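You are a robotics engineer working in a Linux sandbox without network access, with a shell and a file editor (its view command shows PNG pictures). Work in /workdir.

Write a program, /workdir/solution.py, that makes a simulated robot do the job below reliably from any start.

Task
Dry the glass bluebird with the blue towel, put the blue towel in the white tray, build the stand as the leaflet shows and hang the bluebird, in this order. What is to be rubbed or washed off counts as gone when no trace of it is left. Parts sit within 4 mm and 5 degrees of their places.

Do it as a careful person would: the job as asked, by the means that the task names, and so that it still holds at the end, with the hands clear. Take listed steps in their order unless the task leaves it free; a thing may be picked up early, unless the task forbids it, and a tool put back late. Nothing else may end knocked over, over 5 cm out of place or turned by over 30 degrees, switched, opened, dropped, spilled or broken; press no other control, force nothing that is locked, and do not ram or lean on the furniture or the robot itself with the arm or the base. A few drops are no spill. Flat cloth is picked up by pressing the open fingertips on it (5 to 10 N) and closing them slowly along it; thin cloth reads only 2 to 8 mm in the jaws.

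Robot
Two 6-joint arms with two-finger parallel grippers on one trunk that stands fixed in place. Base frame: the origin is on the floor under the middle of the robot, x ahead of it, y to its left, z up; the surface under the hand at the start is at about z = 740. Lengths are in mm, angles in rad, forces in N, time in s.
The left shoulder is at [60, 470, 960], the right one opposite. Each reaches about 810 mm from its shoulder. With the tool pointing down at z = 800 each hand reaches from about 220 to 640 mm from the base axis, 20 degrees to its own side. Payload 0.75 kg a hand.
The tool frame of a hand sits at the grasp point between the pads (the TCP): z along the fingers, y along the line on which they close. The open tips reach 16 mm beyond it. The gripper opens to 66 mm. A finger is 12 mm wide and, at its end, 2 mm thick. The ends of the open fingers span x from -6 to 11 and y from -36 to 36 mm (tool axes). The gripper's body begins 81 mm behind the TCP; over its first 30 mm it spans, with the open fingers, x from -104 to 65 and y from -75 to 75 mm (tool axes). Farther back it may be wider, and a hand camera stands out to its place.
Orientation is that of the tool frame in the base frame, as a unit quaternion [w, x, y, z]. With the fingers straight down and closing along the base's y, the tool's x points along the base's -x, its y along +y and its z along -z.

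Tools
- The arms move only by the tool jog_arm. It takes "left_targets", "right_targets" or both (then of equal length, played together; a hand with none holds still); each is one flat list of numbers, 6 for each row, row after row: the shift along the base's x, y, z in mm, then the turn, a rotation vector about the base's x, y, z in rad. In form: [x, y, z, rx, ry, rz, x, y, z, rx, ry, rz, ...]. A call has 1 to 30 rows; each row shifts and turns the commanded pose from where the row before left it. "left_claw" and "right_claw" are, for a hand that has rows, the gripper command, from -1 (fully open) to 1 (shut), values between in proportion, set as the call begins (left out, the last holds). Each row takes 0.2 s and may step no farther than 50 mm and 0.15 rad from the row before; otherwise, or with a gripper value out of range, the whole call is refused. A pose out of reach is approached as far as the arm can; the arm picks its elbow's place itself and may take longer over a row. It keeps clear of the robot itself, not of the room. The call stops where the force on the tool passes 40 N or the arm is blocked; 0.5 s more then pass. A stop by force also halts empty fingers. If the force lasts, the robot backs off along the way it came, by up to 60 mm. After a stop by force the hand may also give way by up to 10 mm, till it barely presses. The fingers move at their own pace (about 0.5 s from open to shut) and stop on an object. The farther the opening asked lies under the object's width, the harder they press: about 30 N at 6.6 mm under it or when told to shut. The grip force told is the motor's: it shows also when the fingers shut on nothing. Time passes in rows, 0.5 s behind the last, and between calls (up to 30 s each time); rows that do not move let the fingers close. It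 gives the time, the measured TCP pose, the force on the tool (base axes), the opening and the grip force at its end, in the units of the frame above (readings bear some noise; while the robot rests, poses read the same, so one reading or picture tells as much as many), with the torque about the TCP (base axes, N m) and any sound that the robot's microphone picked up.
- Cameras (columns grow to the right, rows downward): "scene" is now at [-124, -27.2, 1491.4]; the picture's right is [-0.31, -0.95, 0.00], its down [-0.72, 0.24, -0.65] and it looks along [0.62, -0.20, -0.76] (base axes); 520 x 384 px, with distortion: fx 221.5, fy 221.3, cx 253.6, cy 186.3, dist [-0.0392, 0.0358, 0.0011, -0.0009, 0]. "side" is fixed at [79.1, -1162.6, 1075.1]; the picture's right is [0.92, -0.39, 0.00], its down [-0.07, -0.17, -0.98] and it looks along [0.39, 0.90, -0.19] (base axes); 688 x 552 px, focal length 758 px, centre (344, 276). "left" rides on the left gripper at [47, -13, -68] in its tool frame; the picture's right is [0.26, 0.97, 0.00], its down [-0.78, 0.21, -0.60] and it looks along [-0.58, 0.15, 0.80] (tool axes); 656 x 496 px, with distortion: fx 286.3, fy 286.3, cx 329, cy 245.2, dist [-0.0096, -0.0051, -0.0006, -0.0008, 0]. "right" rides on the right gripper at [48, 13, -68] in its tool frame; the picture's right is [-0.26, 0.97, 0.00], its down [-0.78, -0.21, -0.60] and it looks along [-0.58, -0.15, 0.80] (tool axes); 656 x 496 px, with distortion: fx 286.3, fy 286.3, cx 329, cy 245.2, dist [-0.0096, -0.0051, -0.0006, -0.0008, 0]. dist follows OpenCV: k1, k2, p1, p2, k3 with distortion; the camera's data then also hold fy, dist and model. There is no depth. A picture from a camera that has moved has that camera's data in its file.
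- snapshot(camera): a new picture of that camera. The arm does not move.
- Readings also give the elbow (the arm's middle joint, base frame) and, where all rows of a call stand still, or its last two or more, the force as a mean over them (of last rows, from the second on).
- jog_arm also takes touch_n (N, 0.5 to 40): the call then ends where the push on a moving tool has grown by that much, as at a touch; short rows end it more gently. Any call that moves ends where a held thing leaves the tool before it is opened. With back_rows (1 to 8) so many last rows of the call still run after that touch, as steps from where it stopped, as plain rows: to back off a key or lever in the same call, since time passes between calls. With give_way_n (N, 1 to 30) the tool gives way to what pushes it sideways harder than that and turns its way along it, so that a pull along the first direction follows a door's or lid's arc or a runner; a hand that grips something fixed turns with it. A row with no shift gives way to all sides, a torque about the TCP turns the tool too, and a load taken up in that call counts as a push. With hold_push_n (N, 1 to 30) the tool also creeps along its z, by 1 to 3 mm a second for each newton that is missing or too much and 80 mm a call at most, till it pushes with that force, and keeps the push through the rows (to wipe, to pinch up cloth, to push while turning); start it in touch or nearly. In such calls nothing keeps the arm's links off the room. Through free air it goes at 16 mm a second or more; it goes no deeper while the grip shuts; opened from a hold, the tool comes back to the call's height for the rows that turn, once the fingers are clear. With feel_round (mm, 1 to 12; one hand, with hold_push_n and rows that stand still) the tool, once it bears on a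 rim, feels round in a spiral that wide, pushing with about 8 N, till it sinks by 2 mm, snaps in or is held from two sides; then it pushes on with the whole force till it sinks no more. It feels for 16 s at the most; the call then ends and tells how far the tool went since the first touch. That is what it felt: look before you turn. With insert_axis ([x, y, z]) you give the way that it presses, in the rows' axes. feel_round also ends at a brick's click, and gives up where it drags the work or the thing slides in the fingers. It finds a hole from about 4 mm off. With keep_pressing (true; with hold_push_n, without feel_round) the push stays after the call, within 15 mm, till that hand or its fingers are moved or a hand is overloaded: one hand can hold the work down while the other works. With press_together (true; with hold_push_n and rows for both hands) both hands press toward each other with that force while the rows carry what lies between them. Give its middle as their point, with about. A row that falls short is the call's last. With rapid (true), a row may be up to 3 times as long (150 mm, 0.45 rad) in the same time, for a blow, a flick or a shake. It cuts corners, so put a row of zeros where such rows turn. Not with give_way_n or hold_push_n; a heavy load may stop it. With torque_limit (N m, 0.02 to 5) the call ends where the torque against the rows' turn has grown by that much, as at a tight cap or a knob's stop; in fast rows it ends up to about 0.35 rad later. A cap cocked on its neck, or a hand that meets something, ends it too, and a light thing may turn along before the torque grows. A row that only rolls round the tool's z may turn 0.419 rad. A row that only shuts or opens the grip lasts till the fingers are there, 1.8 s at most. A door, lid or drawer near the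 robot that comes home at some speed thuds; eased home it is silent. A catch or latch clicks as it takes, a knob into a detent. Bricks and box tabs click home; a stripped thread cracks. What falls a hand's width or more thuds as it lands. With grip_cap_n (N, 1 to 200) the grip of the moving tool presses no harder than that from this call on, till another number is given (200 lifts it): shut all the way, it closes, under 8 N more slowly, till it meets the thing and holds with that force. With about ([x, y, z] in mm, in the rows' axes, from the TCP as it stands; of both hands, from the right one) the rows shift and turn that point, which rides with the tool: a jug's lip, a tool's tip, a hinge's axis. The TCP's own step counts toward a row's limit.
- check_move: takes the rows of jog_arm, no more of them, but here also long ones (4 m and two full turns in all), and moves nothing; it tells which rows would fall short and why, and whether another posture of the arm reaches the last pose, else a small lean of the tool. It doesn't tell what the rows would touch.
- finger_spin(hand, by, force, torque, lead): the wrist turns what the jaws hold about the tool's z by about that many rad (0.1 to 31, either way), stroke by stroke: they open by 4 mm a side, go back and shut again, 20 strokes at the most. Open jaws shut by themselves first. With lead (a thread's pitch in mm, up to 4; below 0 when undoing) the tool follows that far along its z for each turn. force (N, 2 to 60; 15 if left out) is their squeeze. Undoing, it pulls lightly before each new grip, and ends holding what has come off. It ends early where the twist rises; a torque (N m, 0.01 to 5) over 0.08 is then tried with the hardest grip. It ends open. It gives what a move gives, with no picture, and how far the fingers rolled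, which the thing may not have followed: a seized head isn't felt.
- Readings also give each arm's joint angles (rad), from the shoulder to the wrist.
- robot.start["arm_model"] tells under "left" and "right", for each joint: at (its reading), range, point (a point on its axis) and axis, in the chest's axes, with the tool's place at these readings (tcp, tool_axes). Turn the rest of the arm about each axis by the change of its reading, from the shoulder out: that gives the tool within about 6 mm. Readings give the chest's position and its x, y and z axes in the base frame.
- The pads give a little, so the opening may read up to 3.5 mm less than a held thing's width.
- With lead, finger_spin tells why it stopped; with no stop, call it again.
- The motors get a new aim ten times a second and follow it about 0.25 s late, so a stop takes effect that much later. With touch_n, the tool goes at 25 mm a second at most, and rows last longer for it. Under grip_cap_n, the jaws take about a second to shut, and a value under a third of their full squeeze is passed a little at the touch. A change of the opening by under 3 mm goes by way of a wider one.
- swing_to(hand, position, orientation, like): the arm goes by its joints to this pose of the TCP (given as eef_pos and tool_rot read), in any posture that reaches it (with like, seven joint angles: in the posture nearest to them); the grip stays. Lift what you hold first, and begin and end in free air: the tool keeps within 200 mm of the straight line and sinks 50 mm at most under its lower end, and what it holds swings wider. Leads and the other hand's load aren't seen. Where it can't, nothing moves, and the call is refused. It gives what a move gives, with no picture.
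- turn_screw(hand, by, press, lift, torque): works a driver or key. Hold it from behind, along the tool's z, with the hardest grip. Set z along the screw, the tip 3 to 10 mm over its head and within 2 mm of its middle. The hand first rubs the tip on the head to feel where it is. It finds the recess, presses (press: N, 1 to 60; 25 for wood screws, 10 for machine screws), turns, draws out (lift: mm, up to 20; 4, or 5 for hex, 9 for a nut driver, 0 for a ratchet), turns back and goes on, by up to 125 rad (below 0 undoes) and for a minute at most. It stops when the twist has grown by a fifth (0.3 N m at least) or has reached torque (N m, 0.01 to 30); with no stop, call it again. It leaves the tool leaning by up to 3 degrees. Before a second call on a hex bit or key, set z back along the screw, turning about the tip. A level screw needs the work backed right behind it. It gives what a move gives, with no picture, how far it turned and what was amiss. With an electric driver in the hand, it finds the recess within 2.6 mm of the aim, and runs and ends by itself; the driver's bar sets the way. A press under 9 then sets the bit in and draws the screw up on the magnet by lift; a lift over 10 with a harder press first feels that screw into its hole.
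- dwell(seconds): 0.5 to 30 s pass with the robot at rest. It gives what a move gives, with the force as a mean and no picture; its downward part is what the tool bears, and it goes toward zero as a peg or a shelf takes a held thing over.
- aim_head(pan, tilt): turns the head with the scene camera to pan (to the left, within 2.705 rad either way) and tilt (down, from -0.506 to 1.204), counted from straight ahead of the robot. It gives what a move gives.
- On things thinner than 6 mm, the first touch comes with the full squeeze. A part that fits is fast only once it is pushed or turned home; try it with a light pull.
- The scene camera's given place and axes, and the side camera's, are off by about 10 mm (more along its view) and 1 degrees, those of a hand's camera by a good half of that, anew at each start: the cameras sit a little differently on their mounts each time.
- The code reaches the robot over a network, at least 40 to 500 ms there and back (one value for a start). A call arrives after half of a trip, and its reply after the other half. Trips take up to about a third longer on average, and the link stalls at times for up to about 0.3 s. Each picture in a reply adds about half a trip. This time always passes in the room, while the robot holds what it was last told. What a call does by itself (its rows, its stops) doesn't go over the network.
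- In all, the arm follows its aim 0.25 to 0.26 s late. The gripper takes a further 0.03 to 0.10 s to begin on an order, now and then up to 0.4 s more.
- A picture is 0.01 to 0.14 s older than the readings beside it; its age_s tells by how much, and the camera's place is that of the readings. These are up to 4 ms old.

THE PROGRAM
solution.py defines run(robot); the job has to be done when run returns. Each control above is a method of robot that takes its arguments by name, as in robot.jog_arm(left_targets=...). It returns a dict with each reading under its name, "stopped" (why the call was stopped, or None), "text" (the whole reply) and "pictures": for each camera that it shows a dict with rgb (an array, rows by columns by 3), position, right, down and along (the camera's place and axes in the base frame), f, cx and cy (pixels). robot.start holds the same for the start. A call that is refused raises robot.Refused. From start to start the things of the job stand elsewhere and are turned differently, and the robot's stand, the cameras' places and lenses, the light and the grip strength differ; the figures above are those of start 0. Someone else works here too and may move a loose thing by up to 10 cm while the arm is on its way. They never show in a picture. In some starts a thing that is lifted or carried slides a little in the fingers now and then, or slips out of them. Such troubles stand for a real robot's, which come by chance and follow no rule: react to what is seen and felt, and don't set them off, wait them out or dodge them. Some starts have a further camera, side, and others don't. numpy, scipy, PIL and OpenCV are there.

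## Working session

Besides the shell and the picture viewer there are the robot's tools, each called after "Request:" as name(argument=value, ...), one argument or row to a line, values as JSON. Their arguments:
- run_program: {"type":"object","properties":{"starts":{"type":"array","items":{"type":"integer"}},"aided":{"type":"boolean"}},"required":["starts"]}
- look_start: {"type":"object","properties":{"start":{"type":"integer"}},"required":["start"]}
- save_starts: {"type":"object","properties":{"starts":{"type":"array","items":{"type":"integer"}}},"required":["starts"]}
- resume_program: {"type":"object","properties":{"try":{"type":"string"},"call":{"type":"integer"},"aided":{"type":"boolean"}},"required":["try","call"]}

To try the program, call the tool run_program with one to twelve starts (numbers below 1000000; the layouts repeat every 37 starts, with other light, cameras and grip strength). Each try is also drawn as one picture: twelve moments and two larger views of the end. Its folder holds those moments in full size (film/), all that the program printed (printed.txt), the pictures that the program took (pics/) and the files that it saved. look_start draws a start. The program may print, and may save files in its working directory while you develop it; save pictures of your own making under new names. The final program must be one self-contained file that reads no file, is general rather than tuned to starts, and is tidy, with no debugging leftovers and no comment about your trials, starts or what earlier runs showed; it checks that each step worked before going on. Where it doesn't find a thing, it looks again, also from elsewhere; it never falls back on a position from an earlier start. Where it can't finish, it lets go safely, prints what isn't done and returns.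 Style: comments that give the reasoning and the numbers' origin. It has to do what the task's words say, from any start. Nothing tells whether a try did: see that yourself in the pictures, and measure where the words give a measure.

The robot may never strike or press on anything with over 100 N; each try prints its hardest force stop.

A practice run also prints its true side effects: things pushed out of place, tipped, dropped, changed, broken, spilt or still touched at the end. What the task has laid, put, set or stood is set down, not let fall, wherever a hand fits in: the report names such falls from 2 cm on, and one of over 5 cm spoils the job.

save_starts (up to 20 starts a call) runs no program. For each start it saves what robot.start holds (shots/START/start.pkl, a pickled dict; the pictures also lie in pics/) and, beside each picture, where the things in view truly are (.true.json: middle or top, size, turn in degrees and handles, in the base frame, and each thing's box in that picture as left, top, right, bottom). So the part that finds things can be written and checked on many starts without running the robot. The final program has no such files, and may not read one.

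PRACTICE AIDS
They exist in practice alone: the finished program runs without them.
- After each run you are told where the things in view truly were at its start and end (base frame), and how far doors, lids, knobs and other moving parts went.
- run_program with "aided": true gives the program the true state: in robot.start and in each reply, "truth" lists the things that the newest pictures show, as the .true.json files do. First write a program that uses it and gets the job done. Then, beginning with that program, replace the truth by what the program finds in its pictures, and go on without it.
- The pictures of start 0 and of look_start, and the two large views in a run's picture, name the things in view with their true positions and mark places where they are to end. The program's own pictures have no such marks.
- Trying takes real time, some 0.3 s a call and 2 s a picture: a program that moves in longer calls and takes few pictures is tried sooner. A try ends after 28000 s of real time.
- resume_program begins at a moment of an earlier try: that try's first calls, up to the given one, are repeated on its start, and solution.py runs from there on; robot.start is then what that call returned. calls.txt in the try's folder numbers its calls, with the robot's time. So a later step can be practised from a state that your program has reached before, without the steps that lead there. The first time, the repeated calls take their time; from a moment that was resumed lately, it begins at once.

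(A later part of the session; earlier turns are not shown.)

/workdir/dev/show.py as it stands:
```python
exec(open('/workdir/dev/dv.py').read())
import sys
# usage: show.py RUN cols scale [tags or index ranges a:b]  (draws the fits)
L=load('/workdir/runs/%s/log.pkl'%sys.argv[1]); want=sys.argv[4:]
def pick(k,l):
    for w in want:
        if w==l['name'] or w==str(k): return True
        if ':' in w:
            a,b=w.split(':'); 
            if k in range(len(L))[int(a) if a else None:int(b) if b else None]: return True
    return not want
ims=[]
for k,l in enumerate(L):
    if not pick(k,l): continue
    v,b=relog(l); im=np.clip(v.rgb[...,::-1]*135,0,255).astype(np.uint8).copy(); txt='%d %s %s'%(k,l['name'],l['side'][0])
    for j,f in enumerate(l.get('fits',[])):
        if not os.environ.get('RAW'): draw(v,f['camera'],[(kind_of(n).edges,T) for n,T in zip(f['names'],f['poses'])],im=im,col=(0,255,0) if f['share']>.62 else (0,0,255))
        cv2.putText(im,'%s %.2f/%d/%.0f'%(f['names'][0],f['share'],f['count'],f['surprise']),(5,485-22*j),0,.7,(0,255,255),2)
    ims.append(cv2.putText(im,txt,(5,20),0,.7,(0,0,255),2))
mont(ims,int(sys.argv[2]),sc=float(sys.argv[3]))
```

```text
truly, at the end (base frame, mm): blue towel middle [379.0, -195.0, 755.0], its own corners [[436.0, -268.0, 753.0], [457.0, -153.0, 754.0], [320.0, -131.0, 744.0], [305.0, -234.0, 764.0]], 58% lying open; glass bluebird middle [410.0, 66.0, 867.0], turned -163.0 degrees; dish top [378.0, -190.0, 744.0], turned -95.0 degrees; slate stand base middle [425.0, 35.0, 757.0], turned -150.0 degrees; brass upright middle [359.0, -1.0, 847.0], turned -133.0 degrees; brass upright middle [489.0, 74.0, 847.0], turned -73.0 degrees; oak cross bar middle [424.0, 38.0, 938.0], turned -150.0 degrees; brass hook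 middle [415.0, 54.0, 943.0], turned -150.0 degrees; heart case middle [375.0, -555.0, 748.0], turned -90.0 degrees; wax pot middle [470.0, -555.0, 748.0], turned -90.0 degrees; mailer left inner wall middle [440.0, -683.0, 741.0], turned to 0.0 degrees (shut 90.0, open 0.0); mailer left wall top middle [440.0, -723.0, 741.0], turned to 0.0 degrees (shut 90.0, open 0.0); mailer left front ear middle [344.0, -779.0, 741.0], turned to -0.0 degrees (shut 90.0, open 0.0); mailer left outer wall middle [440.0, -764.0, 741.0], turned to -0.0 degrees (shut 90.0, open 0.0); buffer middle [560.0, -555.0, 748.0], turned -90.0 degrees
truly, parts that move: mailer left front ear turns from 90 (shut) to 0 (open) degrees: -0 at the start, -0 to -0 on the way, -0 at the end; mailer left wall top turns from 90 (shut) to 0 (open) degrees: 0 at the start, 0 to 0 on the way, 0 at the end; mailer left inner wall turns from 90 (shut) to 0 (open) degrees: 0 at the start, 0 to 0 on the way, 0 at the end; mailer left outer wall turns from 90 (shut) to 0 (open) degrees: -0 at the start, -0 to -0 on the way, -0 at the end; mailer front wall turns from 90 (shut) to 0 (open) degrees: -0 at the start, -0 to -0 on the way, -0 at the end; mailer left back ear turns from 90 (shut) to 0 (open) degrees: 0 at the start, 0 to 0 on the way, 0 at the end
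Trouble: the bar has been moved
Trouble: the bar has been moved
Trouble: the bar has been moved
clock 866.7 looks 102

start 237: the program ran to its end; ended at 1035 s after 467 calls; force stops 0; side effects: none; picture: runs/026_start237/film.png
truly, at the start (base frame, mm): blue towel middle [383.0, -50.0, 748.0], its own corners [[316.0, 31.0, 746.0], [316.0, -132.0, 750.0], [455.0, -120.0, 748.0], [455.0, 21.0, 755.0]], 83% lying open; glass bluebird middle [491.0, 120.0, 787.0], turned -90.0 degrees; dish top [413.0, -354.0, 744.0], turned -92.0 degrees; slate stand base middle [536.0, -74.0, 757.0], turned 74.0 degrees; brass upright middle [595.0, -280.0, 847.0], turned -90.0 degrees; brass upright middle [595.0, -330.0, 847.0], turned -90.0 degrees; oak cross bar middle [545.0, -384.0, 748.0], turned 92.0 degrees; brass hook middle [649.0, -407.0, 746.0], turned 59.0 degrees; heart case middle [375.0, -655.0, 748.0], turned -90.0 degrees; mailer left front ear middle [345.0, -878.0, 741.0], turned to -0.0 degrees (shut 90.0, open 0.0); mailer left inner wall middle [440.0, -783.0, 741.0], turned to 0.0 degrees (shut 90.0, open 0.0); mailer left wall top middle [440.0, -823.0, 741.0], turned to 0.0 degrees (shut 90.0, open 0.0); mailer left outer wall middle [440.0, -864.0, 741.0], turned to -0.0 degrees (shut 90.0, open 0.0); wax pot middle [470.0, -655.0, 748.0], turned -90.0 degrees; mailer front wall middle [344.0, -1000.0, 741.0], turned to -0.0 degrees (shut 90.0, open 0.0); mailer left back ear middle [535.0, -878.0, 741.0], turned to 0.0 degrees (shut 90.0, open 0.0)
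truly, at the end (base frame, mm): blue towel middle [408.0, -370.0, 759.0], its own corners [[324.0, -413.0, 771.0], [458.0, -425.0, 763.0], [485.0, -333.0, 784.0], [383.0, -303.0, 751.0]], 48% lying open; glass bluebird middle [418.0, -117.0, 867.0], turned 179.0 degrees; dish top [413.0, -354.0, 744.0], turned -92.0 degrees; slate stand base middle [414.0, -149.0, 757.0], turned 179.0 degrees; brass upright middle [339.0, -148.0, 847.0], turned -43.0 degrees; brass upright middle [488.0, -149.0, 847.0], turned -150.0 degrees; oak cross bar middle [414.0, -148.0, 938.0], turned 0.0 degrees; brass hook middle [414.0, -130.0, 943.0], turned 180.0 degrees; heart case middle [375.0, -655.0, 748.0], turned -90.0 degrees; wax pot middle [470.0, -655.0, 748.0], turned -90.0 degrees; white tray middle [413.0, -354.0, 752.0], turned -92.0 degrees; mailer left inner wall middle [440.0, -783.0, 741.0], turned to 0.0 degrees (shut 90.0, open 0.0); buffer middle [560.0, -655.0, 748.0], turned -90.0 degrees; mailer left wall top middle [440.0, -823.0, 741.0], turned to 0.0 degrees (shut 90.0, open 0.0); mailer left front ear middle [345.0, -878.0, 741.0], turned to -0.0 degrees (shut 90.0, open 0.0)
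truly, parts that move: mailer left front ear turns from 90 (shut) to 0 (open) degrees: -0 at the start, -0 to -0 on the way, -0 at the end; mailer left inner wall turns from 90 (shut) to 0 (open) degrees: 0 at the start, 0 to 0 on the way, 0 at the end; mailer left wall top turns from 90 (shut) to 0 (open) degrees: 0 at the start, 0 to 0 on the way, 0 at the end; mailer left outer wall turns from 90 (shut) to 0 (open) degrees: -0 at the start, -0 to -0 on the way, -0 at the end; mailer front wall turns from 90 (shut) to 0 (open) degrees: -0 at the start, -0 to -0 on the way, -0 at the end; mailer left back ear turns from 90 (shut) to 0 (open) degrees: 0 at the start, 0 to 0 on the way, 0 at the end; mailer left lid wing turns from 90 (shut) to 0 (open) degrees: 0 at the start, 0 to 0 on the way, 0 at the end
Trouble: the second upright and the base could not be seen together
Trouble: the second upright and the base could not be seen together
Trouble: the second upright and the base could not be seen together
clock 1034.7 looks 130

start 238: the program ran to its end; ended at 836 s after 360 calls; force stops 0; side effects: none; picture: runs/026_start238/film.png
truly, at the start (base frame, mm): blue towel middle [383.0, 50.0, 748.0], its own corners [[316.0, 131.0, 746.0], [316.0, -32.0, 750.0], [455.0, -20.0, 748.0], [455.0, 121.0, 755.0]], 83% lying open; glass bluebird middle [491.0, 220.0, 787.0], turned -90.0 degrees; dish top [382.0, -206.0, 744.0], turned -84.0 degrees; slate stand base middle [548.0, 9.0, 757.0], turned 90.0 degrees; brass upright middle [595.0, -180.0, 847.0], turned -90.0 degrees; brass upright middle [595.0, -230.0, 847.0], turned -90.0 degrees; oak cross bar middle [372.0, -63.0, 748.0], turned 5.0 degrees; brass hook middle [552.0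, -185.0, 746.0], turned 91.0 degrees; mailer left outer wall middle [440.0, -764.0, 741.0], turned to -0.0 degrees (shut 90.0, open 0.0); mailer left wall top middle [440.0, -723.0, 741.0], turned to 0.0 degrees (shut 90.0, open 0.0); mailer left front ear middle [345.0, -778.0, 741.0], turned to -0.0 degrees (shut 90.0, open 0.0); mailer left inner wall middle [440.0, -683.0, 741.0], turned to 0.0 degrees (shut 90.0, open 0.0); mailer left back ear middle [535.0, -778.0, 741.0], turned to 0.0 degrees (shut 90.0, open 0.0); mailer middle [440.0, -900.0, 741.0], turned -90.0 degrees; mailer front wall middle [344.0, -900.0, 741.0], turned to -0.0 degrees (shut 90.0, open 0.0); mailer back wall middle [537.0, -900.0, 741.0], turned to -0.0 degrees (shut 90.0, open 0.0)
truly, at the end (base frame, mm): blue towel middle [384.0, -211.0, 757.0], its own corners [[460.0, -246.0, 748.0], [423.0, -133.0, 777.0], [324.0, -194.0, 771.0], [341.0, -292.0, 761.0]], 53% lying open; glass bluebird middle [423.0, 86.0, 867.0], turned 165.0 degrees; dish top [382.0, -206.0, 744.0], turned -84.0 degrees; slate stand base middle [411.0, 55.0, 757.0], turned 166.0 degrees; brass upright middle [338.0, 74.0, 847.0], turned -131.0 degrees; brass upright middle [484.0, 38.0, 847.0], turned -73.0 degrees; oak cross bar middle [411.0, 57.0, 938.0], turned -14.0 degrees; brass hook middle [416.0, 75.0, 943.0], turned 166.0 degrees; heart case middle [375.0, -555.0, 748.0], turned -90.0 degrees; wax pot middle [470.0, -555.0, 748.0], turned -90.0 degrees; mailer left inner wall middle [440.0, -683.0, 741.0], turned to 0.0 degrees (shut 90.0, open 0.0); mailer left wall top middle [440.0, -723.0, 741.0], turned to 0.0 degrees (shut 90.0, open 0.0); mailer left front ear middle [345.0, -778.0, 741.0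], turned to -0.0 degrees (shut 90.0, open 0.0); mailer left outer wall middle [440.0, -764.0, 741.0], turned to -0.0 degrees (shut 90.0, open 0.0); buffer middle [560.0, -555.0, 748.0], turned -90.0 degrees
truly, parts that move: mailer left outer wall turns from 90 (shut) to 0 (open) degrees: -0 at the start, -0 to -0 on the way, -0 at the end; mailer left wall top turns from 90 (shut) to 0 (open) degrees: 0 at the start, 0 to 0 on the way, 0 at the end; mailer left front ear turns from 90 (shut) to 0 (open) degrees: -0 at the start, -0 to -0 on the way, -0 at the end; mailer left inner wall turns from 90 (shut) to 0 (open) degrees: 0 at the start, 0 to 0 on the way, 0 at the end; mailer left back ear turns from 90 (shut) to 0 (open) degrees: 0 at the start, 0 to 0 on the way, 0 at the end; mailer front wall turns from 90 (shut) to 0 (open) degrees: -0 at the start, -0 to -0 on the way, -0 at the end; mailer back wall turns from 90 (shut) to 0 (open) degrees: -0 at the start, -0 to -0 on the way, -0 at the end; light switch rocker turns from -7 (shut) to 7 (open) degrees: 7 at the start, 7 to 7 on the way, 7 at the end
clock 836.3 looks 95

start 245: the program ran to its end; ended at 877 s after 414 calls; force stops 0; side effects: none; picture: runs/026_start245/film.png
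truly, at the start (base frame, mm): blue towel middle [383.0, 150.0, 748.0], its own corners [[316.0, 231.0, 746.0], [316.0, 68.0, 750.0], [455.0, 79.0, 748.0], [455.0, 221.0, 755.0]], 83% lying open; glass bluebird middle [491.0, 320.0, 787.0], turned -90.0 degrees; dish top [385.0, -97.0, 744.0], turned -93.0 degrees; slate stand base middle [597.0, 96.0, 757.0], turned -98.0 degrees; brass upright middle [595.0, -80.0, 847.0], turned -90.0 degrees; brass upright middle [595.0, -130.0, 847.0], turned -90.0 degrees; oak cross bar middle [610.0, -271.0, 748.0], turned 167.0 degrees; brass hook middle [421.0, 34.0, 746.0], turned -88.0 degrees; mailer left wall top middle [440.0, -623.0, 741.0], turned to 0.0 degrees (shut 90.0, open 0.0); mailer left front ear middle [344.0, -679.0, 741.0], turned to -0.0 degrees (shut 90.0, open 0.0); mailer left outer wall middle [440.0, -664.0, 741.0], turned to -0.0 degrees (shut 90.0, open 0.0); mailer left inner wall middle [440.0, -583.0, 741.0], turned to 0.0 degrees (shut 90.0, open 0.0); mailer left back ear middle [535.0, -679.0, 741.0], turned to 0.0 degrees (shut 90.0, open 0.0); heart case middle [375.0, -455.0, 748.0], turned -90.0 degrees; mailer front wall middle [343.0, -800.0, 741.0], turned to -0.0 degrees (shut 90.0, open 0.0); mailer middle [440.0, -800.0, 741.0], turned -90.0 degrees
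truly, at the end (base frame, mm): blue towel middle [394.0, -101.0, 761.0], its own corners [[455.0, -64.0, 759.0], [372.0, -30.0, 758.0], [337.0, -100.0, 764.0], [449.0, -166.0, 762.0]], 40% lying open; glass bluebird middle [368.0, 155.0, 867.0], turned -85.0 degrees; dish top [385.0, -97.0, 744.0], turned -93.0 degrees; slate stand base middle [402.0, 158.0, 757.0], turned -84.0 degrees; brass upright middle [409.0, 83.0, 847.0], turned -68.0 degrees; brass upright middle [392.0, 232.0, 847.0], turned -98.0 degrees; oak cross bar middle [400.0, 156.0, 938.0], turned -84.0 degrees; brass hook middle [381.0, 154.0, 943.0], turned -83.0 degrees; heart case middle [375.0, -455.0, 748.0], turned -90.0 degrees; mailer left front ear middle [344.0, -679.0, 741.0], turned to -0.0 degrees (shut 90.0, open 0.0); mailer left inner wall middle [440.0, -583.0, 741.0], turned to 0.0 degrees (shut 90.0, open 0.0); mailer left wall top middle [440.0, -623.0, 741.0], turned to 0.0 degrees (shut 90.0, open 0.0); mailer left outer wall middle [440.0, -664.0, 741.0], turned to -0.0 degrees (shut 90.0, open 0.0); wax pot middle [470.0, -455.0, 748.0], turned -90.0 degrees; mailer front wall middle [343.0, -800.0, 741.0], turned to -0.0 degrees (shut 90.0, open 0.0); mailer left back ear middle [535.0, -679.0, 741.0], turned to 0.0 degrees (shut 90.0, open 0.0)
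truly, parts that move: mailer left wall top turns from 90 (shut) to 0 (open) degrees: 0 at the start, 0 to 0 on the way, 0 at the end; mailer left front ear turns from 90 (shut) to 0 (open) degrees: -0 at the start, -0 to -0 on the way, -0 at the end; mailer left outer wall turns from 90 (shut) to 0 (open) degrees: -0 at the start, -0 to -0 on the way, -0 at the end; mailer left inner wall turns from 90 (shut) to 0 (open) degrees: 0 at the start, 0 to 0 on the way, 0 at the end; mailer left back ear turns from 90 (shut) to 0 (open) degrees: 0 at the start, 0 to 0 on the way, 0 at the end; mailer front wall turns from 90 (shut) to 0 (open) degrees: -0 at the start, -0 to -0 on the way, -0 at the end
Trouble: the left arm was stopped: stopped in row 1 (left hand): the held thing left the tool; the commanded pose is now the measured one
clock 876.7 looks 101

start 247: the program ran to its end; ended at 562 s after 261 calls; force stops 0; side effects: none; picture: runs/026_start247/film.png
truly, at the start (base frame, mm): blue towel middle [383.0, 0.0, 748.0], its own corners [[316.0, 81.0, 746.0], [316.0, -82.0, 750.0], [455.0, -70.0, 748.0], [455.0, 71.0, 755.0]], 83% lying open; glass bluebird middle [491.0, 170.0, 787.0], turned -90.0 degrees; dish top [383.0, -312.0, 744.0], turned -99.0 degrees; slate stand base middle [554.0, -45.0, 757.0], turned 80.0 degrees; brass upright middle [595.0, -230.0, 847.0], turned -90.0 degrees; brass upright middle [595.0, -280.0, 847.0], turned -90.0 degrees; oak cross bar middle [544.0, -288.0, 748.0], turned 90.0 degrees; brass hook middle [396.0, -107.0, 746.0], turned 165.0 degrees; mailer left front ear middle [345.0, -828.0, 741.0], turned to -0.0 degrees (shut 90.0, open 0.0); heart case middle [375.0, -605.0, 748.0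], turned -90.0 degrees; mailer left inner wall middle [440.0, -733.0, 741.0], turned to 0.0 degrees (shut 90.0, open 0.0); mailer left wall top middle [440.0, -773.0, 741.0], turned to 0.0 degrees (shut 90.0, open 0.0); mailer left outer wall middle [440.0, -814.0, 741.0], turned to -0.0 degrees (shut 90.0, open 0.0); wax pot middle [470.0, -605.0, 748.0], turned -90.0 degrees; mailer front wall middle [344.0, -950.0, 741.0], turned to -0.0 degrees (shut 90.0, open 0.0); mailer left back ear middle [535.0, -828.0, 741.0], turned to 0.0 degrees (shut 90.0, open 0.0)
truly, at the end (base frame, mm): blue towel middle [377.0, -330.0, 757.0], its own corners [[303.0, -355.0, 767.0], [397.0, -398.0, 779.0], [432.0, -293.0, 767.0], [355.0, -275.0, 774.0]], 36% lying open; glass bluebird middle [491.0, 170.0, 787.0], turned -90.0 degrees; dish top [383.0, -312.0, 744.0], turned -99.0 degrees; slate stand base middle [441.0, -34.0, 757.0], turned 144.0 degrees; brass upright middle [381.0, 10.0, 847.0], turned -125.0 degrees; brass upright middle [502.0, -78.0, 847.0], turned -137.0 degrees; oak cross bar middle [544.0, -288.0, 748.0], turned 90.0 degrees; brass hook middle [396.0, -107.0, 746.0], turned 165.0 degrees; heart case middle [375.0, -605.0, 748.0], turned -90.0 degrees; wax pot middle [470.0, -605.0, 748.0], turned -90.0 degrees; mailer left inner wall middle [440.0, -733.0, 741.0], turned to 0.0 degrees (shut 90.0, open 0.0); buffer middle [560.0, -605.0, 748.0], turned -90.0 degrees; white tray middle [383.0, -312.0, 752.0], turned -99.0 degrees; mailer left wall top middle [440.0, -773.0, 741.0], turned to 0.0 degrees (shut 90.0, open 0.0); mailer left front ear middle [345.0, -828.0, 741.0], turned to -0.0 degrees (shut 90.0, open 0.0); mailer left outer wall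 middle [440.0, -814.0, 741.0], turned to -0.0 degrees (shut 90.0, open 0.0)
truly, parts that move: mailer left front ear turns from 90 (shut) to 0 (open) degrees: -0 at the start, -0 to -0 on the way, -0 at the end; mailer left inner wall turns from 90 (shut) to 0 (open) degrees: 0 at the start, 0 to 0 on the way, 0 at the end; mailer left wall top turns from 90 (shut) to 0 (open) degrees: 0 at the start, 0 to 0 on the way, 0 at the end; mailer left outer wall turns from 90 (shut) to 0 (open) degrees: -0 at the start, -0 to -0 on the way, -0 at the end; mailer front wall turns from 90 (shut) to 0 (open) degrees: -0 at the start, -0 to -0 on the way, -0 at the end; mailer left back ear turns from 90 (shut) to 0 (open) degrees: 0 at the start, 0 to 0 on the way, 0 at the end
Trouble: no hand can get a fitting hold of the bar
Trouble: no hand can get a fitting hold of the bar
Trouble: no hand can get a fitting hold of the bar
Trouble: no hand can get a fitting hold of the bar
Trouble: no hand can get a fitting hold of the bar
Trouble: no hand can get a fitting hold of the bar
Trouble: no hand can get a fitting hold of the bar
Trouble: no hand can get a fitting hold of the bar
Trouble: no hand can get a fitting hold of the bar
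Trouble: no hand can get a fitting hold of the bar
Trouble: no hand can get a fitting hold of the bar
Trouble: no hand can get a fitting hold of the bar
Not done: fit the bar; fit the hook; hang the bluebird.
clock 562.3 looks 69

start 249: the program ran to its end; ended at 750 s after 381 calls; force stops 0; side effects: none; picture: runs/026_start249/film.png
truly, at the start (base frame, mm): blue towel middle [383.0, 50.0, 748.0], its own corners [[316.0, 131.0, 746.0], [316.0, -32.0, 750.0], [455.0, -20.0, 748.0], [455.0, 121.0, 755.0]], 83% lying open; glass bluebird middle [491.0, 220.0, 787.0], turned -90.0 degrees; dish top [380.0, -246.0, 744.0], turned -86.0 degrees; slate stand base middle [571.0, 39.0, 757.0], turned -68.0 degrees; brass upright middle [595.0, -180.0, 847.0], turned -90.0 degrees; brass upright middle [595.0, -230.0, 847.0], turned -90.0 degrees; oak cross bar middle [732.0, -371.0, 748.0], turned -95.0 degrees; brass hook middle [503.0, -320.0, 746.0], turned -36.0 degrees; mailer left front ear middle [345.0, -778.0, 741.0], turned to -0.0 degrees (shut 90.0, open 0.0); mailer left wall top middle [440.0, -723.0, 741.0], turned to 0.0 degrees (shut 90.0, open 0.0); mailer left inner wall middle [440.0, -683.0, 741.0], turned to 0.0 degrees (shut 90.0, open 0.0); mailer left outer wall middle [440.0, -764.0, 741.0], turned to -0.0 degrees (shut 90.0, open 0.0); heart case middle [375.0, -555.0, 748.0], turned -90.0 degrees; wax pot middle [470.0, -555.0, 748.0], turned -90.0 degrees; mailer front wall middle [344.0, -900.0, 741.0], turned to -0.0 degrees (shut 90.0, open 0.0); mailer left back ear middle [535.0, -778.0, 741.0], turned to 0.0 degrees (shut 90.0, open 0.0)
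truly, at the end (base frame, mm): blue towel middle [371.0, -247.0, 758.0], its own corners [[310.0, -317.0, 765.0], [430.0, -308.0, 763.0], [414.0, -182.0, 779.0], [313.0, -184.0, 775.0]], 48% lying open; glass bluebird middle [444.0, -11.0, 868.0], turned -106.0 degrees; dish top [380.0, -246.0, 744.0], turned -86.0 degrees; slate stand base middle [473.0, -23.0, 757.0], turned -104.0 degrees; brass upright middle [455.0, -96.0, 847.0], turned -148.0 degrees; brass upright middle [491.0, 50.0, 847.0], turned -72.0 degrees; oak cross bar middle [473.0, -23.0, 938.0], turned -104.0 degrees; brass hook middle [455.0, -18.0, 943.0], turned -104.0 degrees; heart case middle [375.0, -555.0, 748.0], turned -90.0 degrees; wax pot middle [470.0, -555.0, 748.0], turned -90.0 degrees; mailer left inner wall middle [440.0, -683.0, 741.0], turned to 0.0 degrees (shut 90.0, open 0.0); mailer left wall top middle [440.0, -723.0, 741.0], turned to 0.0 degrees (shut 90.0, open 0.0); mailer left front ear middle [345.0, -778.0, 741.0], turned to -0.0 degrees (shut 90.0, open 0.0); mailer left outer wall middle [440.0, -764.0, 741.0], turned to -0.0 degrees (shut 90.0, open 0.0); buffer middle [560.0, -555.0, 748.0], turned -90.0 degrees; white tray middle [380.0, -246.0, 752.0], turned -86.0 degrees
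truly, parts that move: mailer left front ear turns from 90 (shut) to 0 (open) degrees: -0 at the start, -0 to -0 on the way, -0 at the end; mailer left wall top turns from 90 (shut) to 0 (open) degrees: 0 at the start, 0 to 0 on the way, 0 at the end; mailer left inner wall turns from 90 (shut) to 0 (open) degrees: 0 at the start, 0 to 0 on the way, 0 at the end; mailer left outer wall turns from 90 (shut) to 0 (open) degrees: -0 at the start, -0 to -0 on the way, -0 at the end; mailer front wall turns from 90 (shut) to 0 (open) degrees: -0 at the start, -0 to -0 on the way, -0 at the end; mailer left back ear turns from 90 (shut) to 0 (open) degrees: 0 at the start, 0 to 0 on the way, 0 at the end; light switch rocker turns from -7 (shut) to 7 (open) degrees: 7 at the start, 7 to 7 on the way, 7 at the end; mailer left lid wing turns from 90 (shut) to 0 (open) degrees: 0 at the start, 0 to 0 on the way, 0 at the end
clock 750.0 looks 99
```

```bash
cd /workdir && grep -n "choose\|take\|mount bar\|set_aside\|fit bar\|fit holder" runs/026_start247/trace.txt | cut -c1-150 | head -40; echo; sed -n '/mount bar/,/mount hook/p' runs/026_start235/trace.txt | cut -c1-150 | head -50; grep -h "moved \[" runs/026*/trace.txt | cut -c1-110 | awk '{$1="";$2="";print}' | head -40
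```

```text
20:   39  13   fit holder 0.90/296/1 d4.5/3.8
23:   39  13   fit bar 0.99/655/1 d2.4/0.7
34:   76  17   choose towel <1.99,L,103> at [ 5.4 -3.1 20. ] way [-0.2  0.1 -1. ] close [0.5 0.9 0. ] slant 0.00
35:   76  17   take L towel 103
69:  182  24   choose towel <2.14,R,233> at [-6.   1.6 20. ] way [ 0.2 -0.  -1. ] close [-0.3 -1.   0. ] slant 0.00
70:  182  24   take R towel 233
96:  234  28     take L base 324
114:  311  33       fit holder 0.97/33/3 d0.5/0.0
117:  311  33   choose first upright <1.15,R,4812> at [  3.   -1.7 116. ] way [-0.8  0.4 -0.5] close [-0.5 -0.9  0. ] slant 0.00
118:  311  33   take R first upright 4812
158:  398  46       fit holder 0.97/29/2 d0.1/0.0
161:  398  46   choose second upright <1.14,R,4812> at [  3.   -1.7 116. ] way [-0.8  0.4 -0.5] close [-0.5 -0.9  0. ] slant 0.00
162:  398  46   take R second upright 4812
197:  466  57 mount bar
199:  473  58     fit bar 0.97/134/4 d0.3/0.0
203:  473  58 mount bar
205:  479  59     fit bar 1.00/134/2 d0.1/0.0
209:  479  59 mount bar
211:  485  60     fit bar 0.99/134/1 d0.1/0.0
215:  485  60 mount bar
217:  491  61     fit bar 1.00/134/1 d0.0/0.0
221:  491  61 mount bar
223:  497  62     fit bar 1.00/134/1 d0.1/0.0
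227:  497  62 mount bar
229:  502  63     fit bar 1.00/134/1 d0.1/0.0
233:  502  63 mount bar
235:  510  64     fit bar 1.00/133/3 d0.2/0.0
239:  510  64 mount bar
241:  516  65     fit bar 1.00/134/2 d0.1/0.0
245:  516  65 mount bar
247:  523  66     fit bar 1.00/122/2 d0.1/0.0
251:  523  66 mount bar
253:  532  67     fit bar 1.00/134/1 d0.1/0.0
257:  532  67 mount bar
259:  541  68     fit bar 1.00/134/3 d0.1/0.0
263:  541  68 mount bar
265:  547  69     fit bar 1.00/134/1 d0.0/0.0

  545  60 mount bar
  545  60   locate bar
  552  61     fit bar 1.00/134/3 d0.2/0.0
  552  61   choose bar <2.29,R,4900> at [ 4.5  0.  12.1] way [-0.6  0.  -0.8] close [ 0. -1.  0.] slant 0.00
  552  61   take R bar 4900
  560  62     NOFIT bar 0.04/102/0 d0.0/0.0
  560  62     fit bar 1.00/67/0 d15.6/2.1
  560  62     TROUBLE the bar has been moved
  560  62 recover
  564  62 mount bar
  564  62   locate bar
  571  63     fit bar 0.99/134/1 d0.4/0.1
  571  63   choose bar <2.06,R,4950> at [10.1  0.   8. ] way [-0.6  0.  -0.8] close [0. 1. 0.] slant 0.00
  571  63   take R bar 4950
  585  64     fit bar 1.00/90/0 d1.9/0.2
  585  64     TROUBLE the bar has been moved
  585  64 recover
  588  64 mount bar
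  588  64   locate bar
  592  65     NOFIT bar 0.85/126/4 d0.7/0.2
  592  65     fit bar 1.00/134/0 d1.8/0.7
  592  65   choose bar <2.06,R,16900> at [-10.1   0.    8. ] way [ 0.6  0.  -0.8] close [ 0. -1.  0.] slant 0.00
  592  65   take R bar 16900
  597  66     fit bar 1.00/88/0 d1.2/0.2
  597  66     TROUBLE the bar has been moved
  597  66 recover
  601  66 mount bar
  601  66   locate bar
  606  67     NOFIT bar 0.83/128/3 d0.5/0.2
  606  67     fit bar 1.00/133/0 d5.2/0.4
  606  67   choose bar <2.33,R,14900> at [-8.1  0.   9.7] way [ 0.4  0.  -0.9] close [ 0. -1.  0.] slant 0.00
  606  67   take R bar 14900
  612  68     NOFIT bar 0.90/105/0 d0.9/0.1
  612  68     fit bar 0.87/105/1 d0.6/0.0
  614  69     NOFIT bar 0.76/106/0 d0.2/0.1
  614  69     fit bar 0.76/106/0 d0.1/0.0
  618  70     fit bar 0.91/105/0 d0.1/0.0
  625  70     line miss [-2.  -0.1 -5.6] F [13.  6. -8.] gap 15.7
  627  70     line miss [-2.4 -0.7 -5.6] F [ 4.  2. -7.] gap 15.7
  627  70     check_hold R
  627  71       fit bar 0.94/49/1 d1.2/1.2
  627  71   best_goal R G4:0.0 -> (433,31,939;29) 0s
  627  71   insert R . 19.50 . 140
  639  71     check_hold R
  639  72       fit bar 0.88/48/0 d0.2/0.5
  643  72     line miss [-1.   1.8 -5.6] F [15. 22.  3.] gap 15.7
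  643  72     line_up R . 140
  646  73       fit base 0.87/153/1 d0.0/0.0
  646  73       fit first upright 0.83/88/0 d0.1/0.0
  646  73       fit second upright 0.89/57/0 d0.0/0.1
  jaws moved [ 2.1 1.4 -0.3]
  jaws moved [ 1.3 -1. 0.9]
  jaws moved [-0.7 1.9 0.2]
  jaws moved [-1.3 1.7 -0.1]
  jaws moved [ 2.1 0. -0.3]
  rest moved [-0.9 -0.3 -0.5] F [ 0. 0. -1.]
  jaws moved [ 2.6 -1.2 0.5]
  jaws moved [ 1.6 -1.1 0.1]
  jaws moved [ 1.1 0.9 -0.5]
  jaws moved [ 0.8 -2.7 0.2]
  jaws moved [ 0.6 -1.4 -0.3]
  jaws moved [ 0.9 -2.4 -0.1]
  jaws moved [-0.6 -1.7 -0.2]
  rest moved [1.3 0.9 0. ] F [ 0. -1. 3.]
  press moved [ -1.8 -3.6 -23.5] F [2. 2. 9.]
  jaws moved [1.1 0.2 1.9]
  rest moved [-0.1 0.2 1. ] F [-2. -4. 1.]
  jaws moved [0.6 0.4 1.8]
  jaws moved [ 2.2 -0.3 0.3]
  jaws moved [ 2.7 -1. 0. ]
  rest moved [0.5 0.2 0.9] F [-1. 0. 0.]
  rest moved [ 0.8 -0.6 0.7] F [-3. 5. -0.]
  jaws moved [ 1.7 0.9 -0.1]
  jaws moved [0.1 2.5 0.3]
  jaws moved [-0.1 1.5 0.7]
  jaws moved [0.3 1.3 0.7]
  jaws moved [0.5 3.1 0.7]
  rest moved [-0.6 0.9 -0.2] F [-1. 0. 1.]
  jaws moved [ 1.5 -0.8 0.3]
  jaws moved [ 0.5 1.6 -0.1]
  rest moved [ 0.5 -1.2 3.1] F [-5. 13. 2.]
  jaws moved [ 1.8 -1. 0.1]
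  jaws moved [ 1.6 0.8 -0.1]
  jaws moved [ 0.6 -1.6 0. ]
  jaws moved [ 1.1 -0.9 1.1]
  jaws moved [ 1.9 -1.3 0.2]
  jaws moved [ 1.4 -1.9 -0. ]
  rest moved [-1.3 0.3 -0.1] F [-2. 2. -5.]
  rest moved [0.7 0.9 2.1] F [-1. -6. 1.]
  rest moved [ 0.1 -0. 1.6] F [-8. -9. -4.]
```

```bash
cd /workdir && sed -n '/mount second/,/mount bar/p' runs/026_start237/trace.txt | cut -c1-120 | head -75; echo; grep -n -B12 -A3 "TROUBLE" runs/026_start231/trace.txt | cut -c1-140 | head -70; cat dev/sim.py | head -60
```

```text
  474  47 mount second upright
  474  47   locate second upright
  479  48       fit holder 0.98/62/0 d0.0/0.0
  479  48       fit second upright 0.92/91/1 d0.5/0.1
  479  48     seated second upright -> True 8s
  479  48   choose second upright <1.13,R,4818> at [  6.   -3.5 110. ] way [-0.8  0.4 -0.5] close [0.5 0.9 0. ] slant 0.
  479  48   take R second upright 4818
  488  49     fit second upright 0.73/55/0 d0.1/0.1
  490  50     fit second upright 0.69/55/0 d0.0/0.0
  496  51     fit second upright 0.57/54/0 d0.0/0.0
  504  51     line miss [-1.2 -0.4 -4.6] F [ 4.  1. -9.] gap 9.2
  507  51     line miss [-0.7 -0.  -3. ] F [ 8. -0. -7.] gap 9.2
  507  51     check_hold R
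  507  52       fit second upright 0.85/41/3 d21.8/9.6
  507  52     check_upright R
  513  53       check_hold R . .
  513  53         fit second upright 0.92/100/7 d12.4/6.1
  513  53   best_goal R G24:0.0 -> (335,-145,744;-45) 0s
  513  53   insert R . 30.00 . 140
  518  53     check_hold R
  518  54       fit second upright 0.79/56/1 d12.4/6.0
  522  54     line miss [-0.5 -1.6 -2.7] F [-7. -4.  1.] gap 9.2
  522  54     line_up R . 140
  527  55       fit base 0.96/80/1 d0.2/0.0
  527  55       NOFIT second upright 0.58/78/67 d17.2/6.9
  530  56       fit base 0.96/171/1 d0.1/0.0
  530  56       fit first upright 0.75/16/0 d0.0/0.2
  530  56       NOFIT second upright 1.00/66/83 d17.7/21.0
  534  57       fit base 0.95/99/1 d0.0/0.0
  534  57       NOFIT second upright 0.00/41/0 d1.6/0.1
  537  58       fit base 0.96/117/1 d0.0/0.0
  537  58       NOFIT second upright 0.09/44/3 d6.6/0.2
  540  59       fit base 0.96/136/0 d0.0/0.0
  540  59       NOFIT second upright 0.74/65/75 d17.5/14.2
  540  59       TROUBLE the second upright and the base could not be seen together
  540  59 recover
  544  59 mount second upright
  544  59   check_upright R
  548  60     check_hold R . .
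  548  60       fit second upright 0.93/116/8 d30.1/13.9
  548  60   locate base
  558  61     fit base 0.92/195/0 d0.0/0.0
  558  61   best_goal R G24:0.0 -> (335,-145,744;-45) 0s
  558  61   insert R . 30.00 . 140
  561  61     check_hold R
  561  62       fit second upright 0.75/48/3 d28.6/12.9
  565  62     line miss [ 0.2 -1.6 -2.1] F [ 3.  0. -8.] gap 9.2
  565  62     line_up R . 140
  568  63       fit base 0.97/156/1 d0.0/0.0
  568  63       NOFIT first upright 0.70/10/0 d0.0/0.0
  568  63       NOFIT second upright 0.83/60/81 d14.8/5.5
  572  64       fit base 0.93/76/1 d0.0/0.0
  572  64       NOFIT second upright 0.93/105/97 d15.3/6.2
  576  65       fit base 0.88/75/1 d0.0/0.0
  576  65       NOFIT second upright 0.09/47/1 d7.5/0.1
  579  66       fit base 0.99/82/1 d0.1/0.0
  579  66       NOFIT second upright 0.07/59/2 d8.9/0.5
  582  67       fit base 0.97/143/0 d0.0/0.0
  582  67       NOFIT first upright 1.00/5/0 d0.0/0.0
  582  67       NOFIT second upright 0.94/62/85 d14.5/5.8
  582  67       TROUBLE the second upright and the base could not be seen together
  582  67 recover
  585  67 mount second upright
  585  67   check_upright R
  590  68     check_hold R . .
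  590  68       fit second upright 0.81/113/16 d17.5/7.4
  590  68   locate base
  599  69     NOFIT base 0.99/194/2 d0.1/0.0
  599  69     NOFIT base 1.00/193/0 d6.0/2.4
  599  69     fit base 0.99/194/2 d0.1/0.0
  599  69   best_goal R G24:0.0 -> (335,-145,744;-45) 0s
  599  69   insert R . 30.00 . 140
  602  69     check_hold R
  602  70       fit second upright 0.68/57/3 d19.9/8.7
  606  70     line miss [-0.  -0.9 -1. ] F [ 2.  0. -8.] gap 9.2

27-   82  16     fit bird 0.96/247/1 d0.2/0.0
28-   82  16   locate towel
29-   87  17     spot_towel . -> True 0s
30-   87  17     cloth 20752 outside 1.000 [222.3   0.   -0.1]
31-   87  17   choose towel <1.30,L,1> at [-3.5  0.  20. ] way [ 0.  0. -1.] close [-0. -1.  0.] slant 0.00
32-   87  17   take L towel 1
33-   87  17     pinch L (-4,0,20;-0)
34-   96  18       line miss [ 0.5 -1.  10.1] F [-7.  9. 24.] gap 66.1
35-   98  18       jaws moved [ 2.6 -1.2  0.5]
36-  100  18       jaws moved [ 1.6 -1.1  0.1]
37-  102  18       jaws moved [ 1.1  0.9 -0.5]
38-  103  18       REPLY clock: 102.9 left_eef_pos: [343.7, 100.4, 757.7] left_tool_rot: [-0.006, 0.003, 1.0, 0.0] left_wrist_force: [-1.7, 
39:  103  18       TROUBLE the left arm was stopped: stopped in row 1 (left hand): the held thing left the tool; the commanded pose is now t
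40-  103  18 recover
41-  106  18   line miss [-0.8  1.  -5.7] F [ 1. -1. -8.] gap 6.6
42-  109  18 wipe 5.00
43-  109  18   locate bird
44-  115  19     fit bird 0.98/248/0 d0.4/0.0
45-  115  19   locate towel
46-  120  20     spot_towel . -> True 0s
47-  120  20     cloth 14368 outside 1.000 [230.1   2.6  -0.1]
48-  120  20   choose towel <1.29,L,120> at [-3.5  0.  20. ] way [ 0.  0. -1.] close [-0. -1.  0.] slant 0.00
49-  120  20   take L towel 120
50-  120  20     pinch L (-4,0,20;-0)
51-  132  21       line miss [ 0.7 -2.6 10.8] F [-6.  9. 24.] gap 65.9
52-  134  21       jaws moved [ 0.8 -2.7  0.2]
53-  136  21       jaws moved [ 0.6 -1.4 -0.3]
54-  137  21       REPLY clock: 137.3 left_eef_pos: [333.6, 99.8, 757.9] left_tool_rot: [-0.002, 0.687, 0.727, -0.006] left_wrist_force: [-1
55:  137  21       TROUBLE the left arm was stopped: stopped in row 1 (left hand): the held thing left the tool; the commanded pose is now t
56-  137  21 recover
57-  141  21   line miss [-0.4  1.4 -4.3] F [ 0. -2. -6.] gap 20.1
58-  143  21 wipe 5.00
--
61-  150  22   locate towel
62-  155  23     spot_towel . -> True 0s
63-  155  23     cloth 9664 outside 1.000 [231.6  11.2  -0.1]
64-  155  23   locate tray
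65-  175  24     NOFIT tray 0.24/82/69 d80.8/2.9
66-  175  24     NOFIT tray 0.64/86/0 d6.0/0.3
67-  175  24     fit tray 1.00/82/0 d2.3/0.1
68-  175  24   choose towel <1.28,L,0> at [ 3.5 -0.  20. ] way [ 0.  0. -1.] close [0. 1. 0.] slant 0.00
69-  175  24   take L towel 0
70-  175  24     pinch L (4,0,20;180)
71-  185  25       line miss [ 3.3 -4.6 10.1] F [-8. 10. 22.] gap 65.9
72-  186  25       REPLY clock: 185.9 left_eef_pos: [329.2, 105.7, 757.2] left_tool_rot: [-0.006, -0.071, 0.997, -0.002] left_wrist_force: [
73:  186  25       TROUBLE the left arm was stopped: stopped in row 1 (left hand): the force on the tool passed its limit at 40 N (the readi
74-  186  25 recover
75-  189  25   line miss [-1.2  2.4 -2.4] F [ 0. -2. -8.] gap 49.8
76-  191  25 wipe 5.00
# offline planning tests on the true layouts (no robot)
exec(open('/workdir/dev/dv.py').read())
import json,time
class FakeRobot:
    Refused=KeyError
    def __init__(s): s.start=pickle.load(open('/workdir/shots/0/start.pkl','rb'))
def truth(s):
    T={}
    for f in glob.glob(f'/workdir/shots/{s}/pics/*.true.json')+glob.glob(f'/workdir/shots/{s+37}/pics/*.true.json'):
        for t in json.load(open(f))['things']: T[(t['name'],round(t.get('centre',t.get('top'))[1]/30) if 'upright' in t['name'] else 0)]=t
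    return list(T.values())
def true_poses(truth):
    out={}
    for t in truth:
        n=t['name']; c=np.array(t.get('centre',t.get('top',[0,0,0])),float); yaw=np.radians(t.get('yaw',0)); tilt=t.get('tilt',0)
        R=about(2,yaw)@about(0,np.radians(tilt))
        if n=='slate stand base': out['base']=flat(*c[:2],yaw)
        if n=='glass bluebird': out['bird']=flat(*c[:2],yaw,785); out['block']=flat(*c[:2],yaw)
        if n=='dish': out['tray']=flat(*c[:2],yaw)
        if n=='blue towel': out['towel']=flat(*c[:2],0)
        if n=='oak cross bar': out['bar']=pose(c,R)
        if n=='brass hook':
            if 80<tilt<120: R=about(2,yaw)@about(1,np.pi/2)
            out['hook']=pose(c-R@vec(0,-18,-1),R)
        if n=='bluebird stand leaflet': out['leaflet']=flat(*(c-R@vec(0,96,0))[:2],yaw)
    b=out['bird'][:3,3]; out['holder']=flat(b[0]+104,b[1]-400,-np.pi/2)
    out.setdefault('leaflet',flat(max(b[0]+175,out['base'][0,3]+85),b[1]-220,-np.pi/2))
    out.setdefault('hook',flat(638,-357,0)@HOOK_RESTS[3])
    return out
def make(s):
    job=Job(FakeRobot()); b=job.belief
    for arm in job.arms: b.value[arm.side]=0*ARM_ERROR; b.joints[arm.side]=inverse(arm.side,HOME[arm.side])
    for n,T in true_poses(truth(s)).items(): b.put(n,T,lying(1,.01)); job.note(n)
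    for rod,x in zip(RODS,HOLDER_HOLES[::-1]): b.put(rod,pose((x,0,4)),lying(1,.01),'holder')
    job.low[1]=min(job.low[1],b['bird'][1,3]-685)
    return job
def sh(T): return '(%.0f,%.0f;%.0f)'%(*T[:2,3],np.degrees(yaw_of(T)))
```

```bash
cd /workdir && python3 dev/show.py 026_start237 3 1 48 50 51 53 54 61 2>&1 | tail -3
```

```text
(no output)
```

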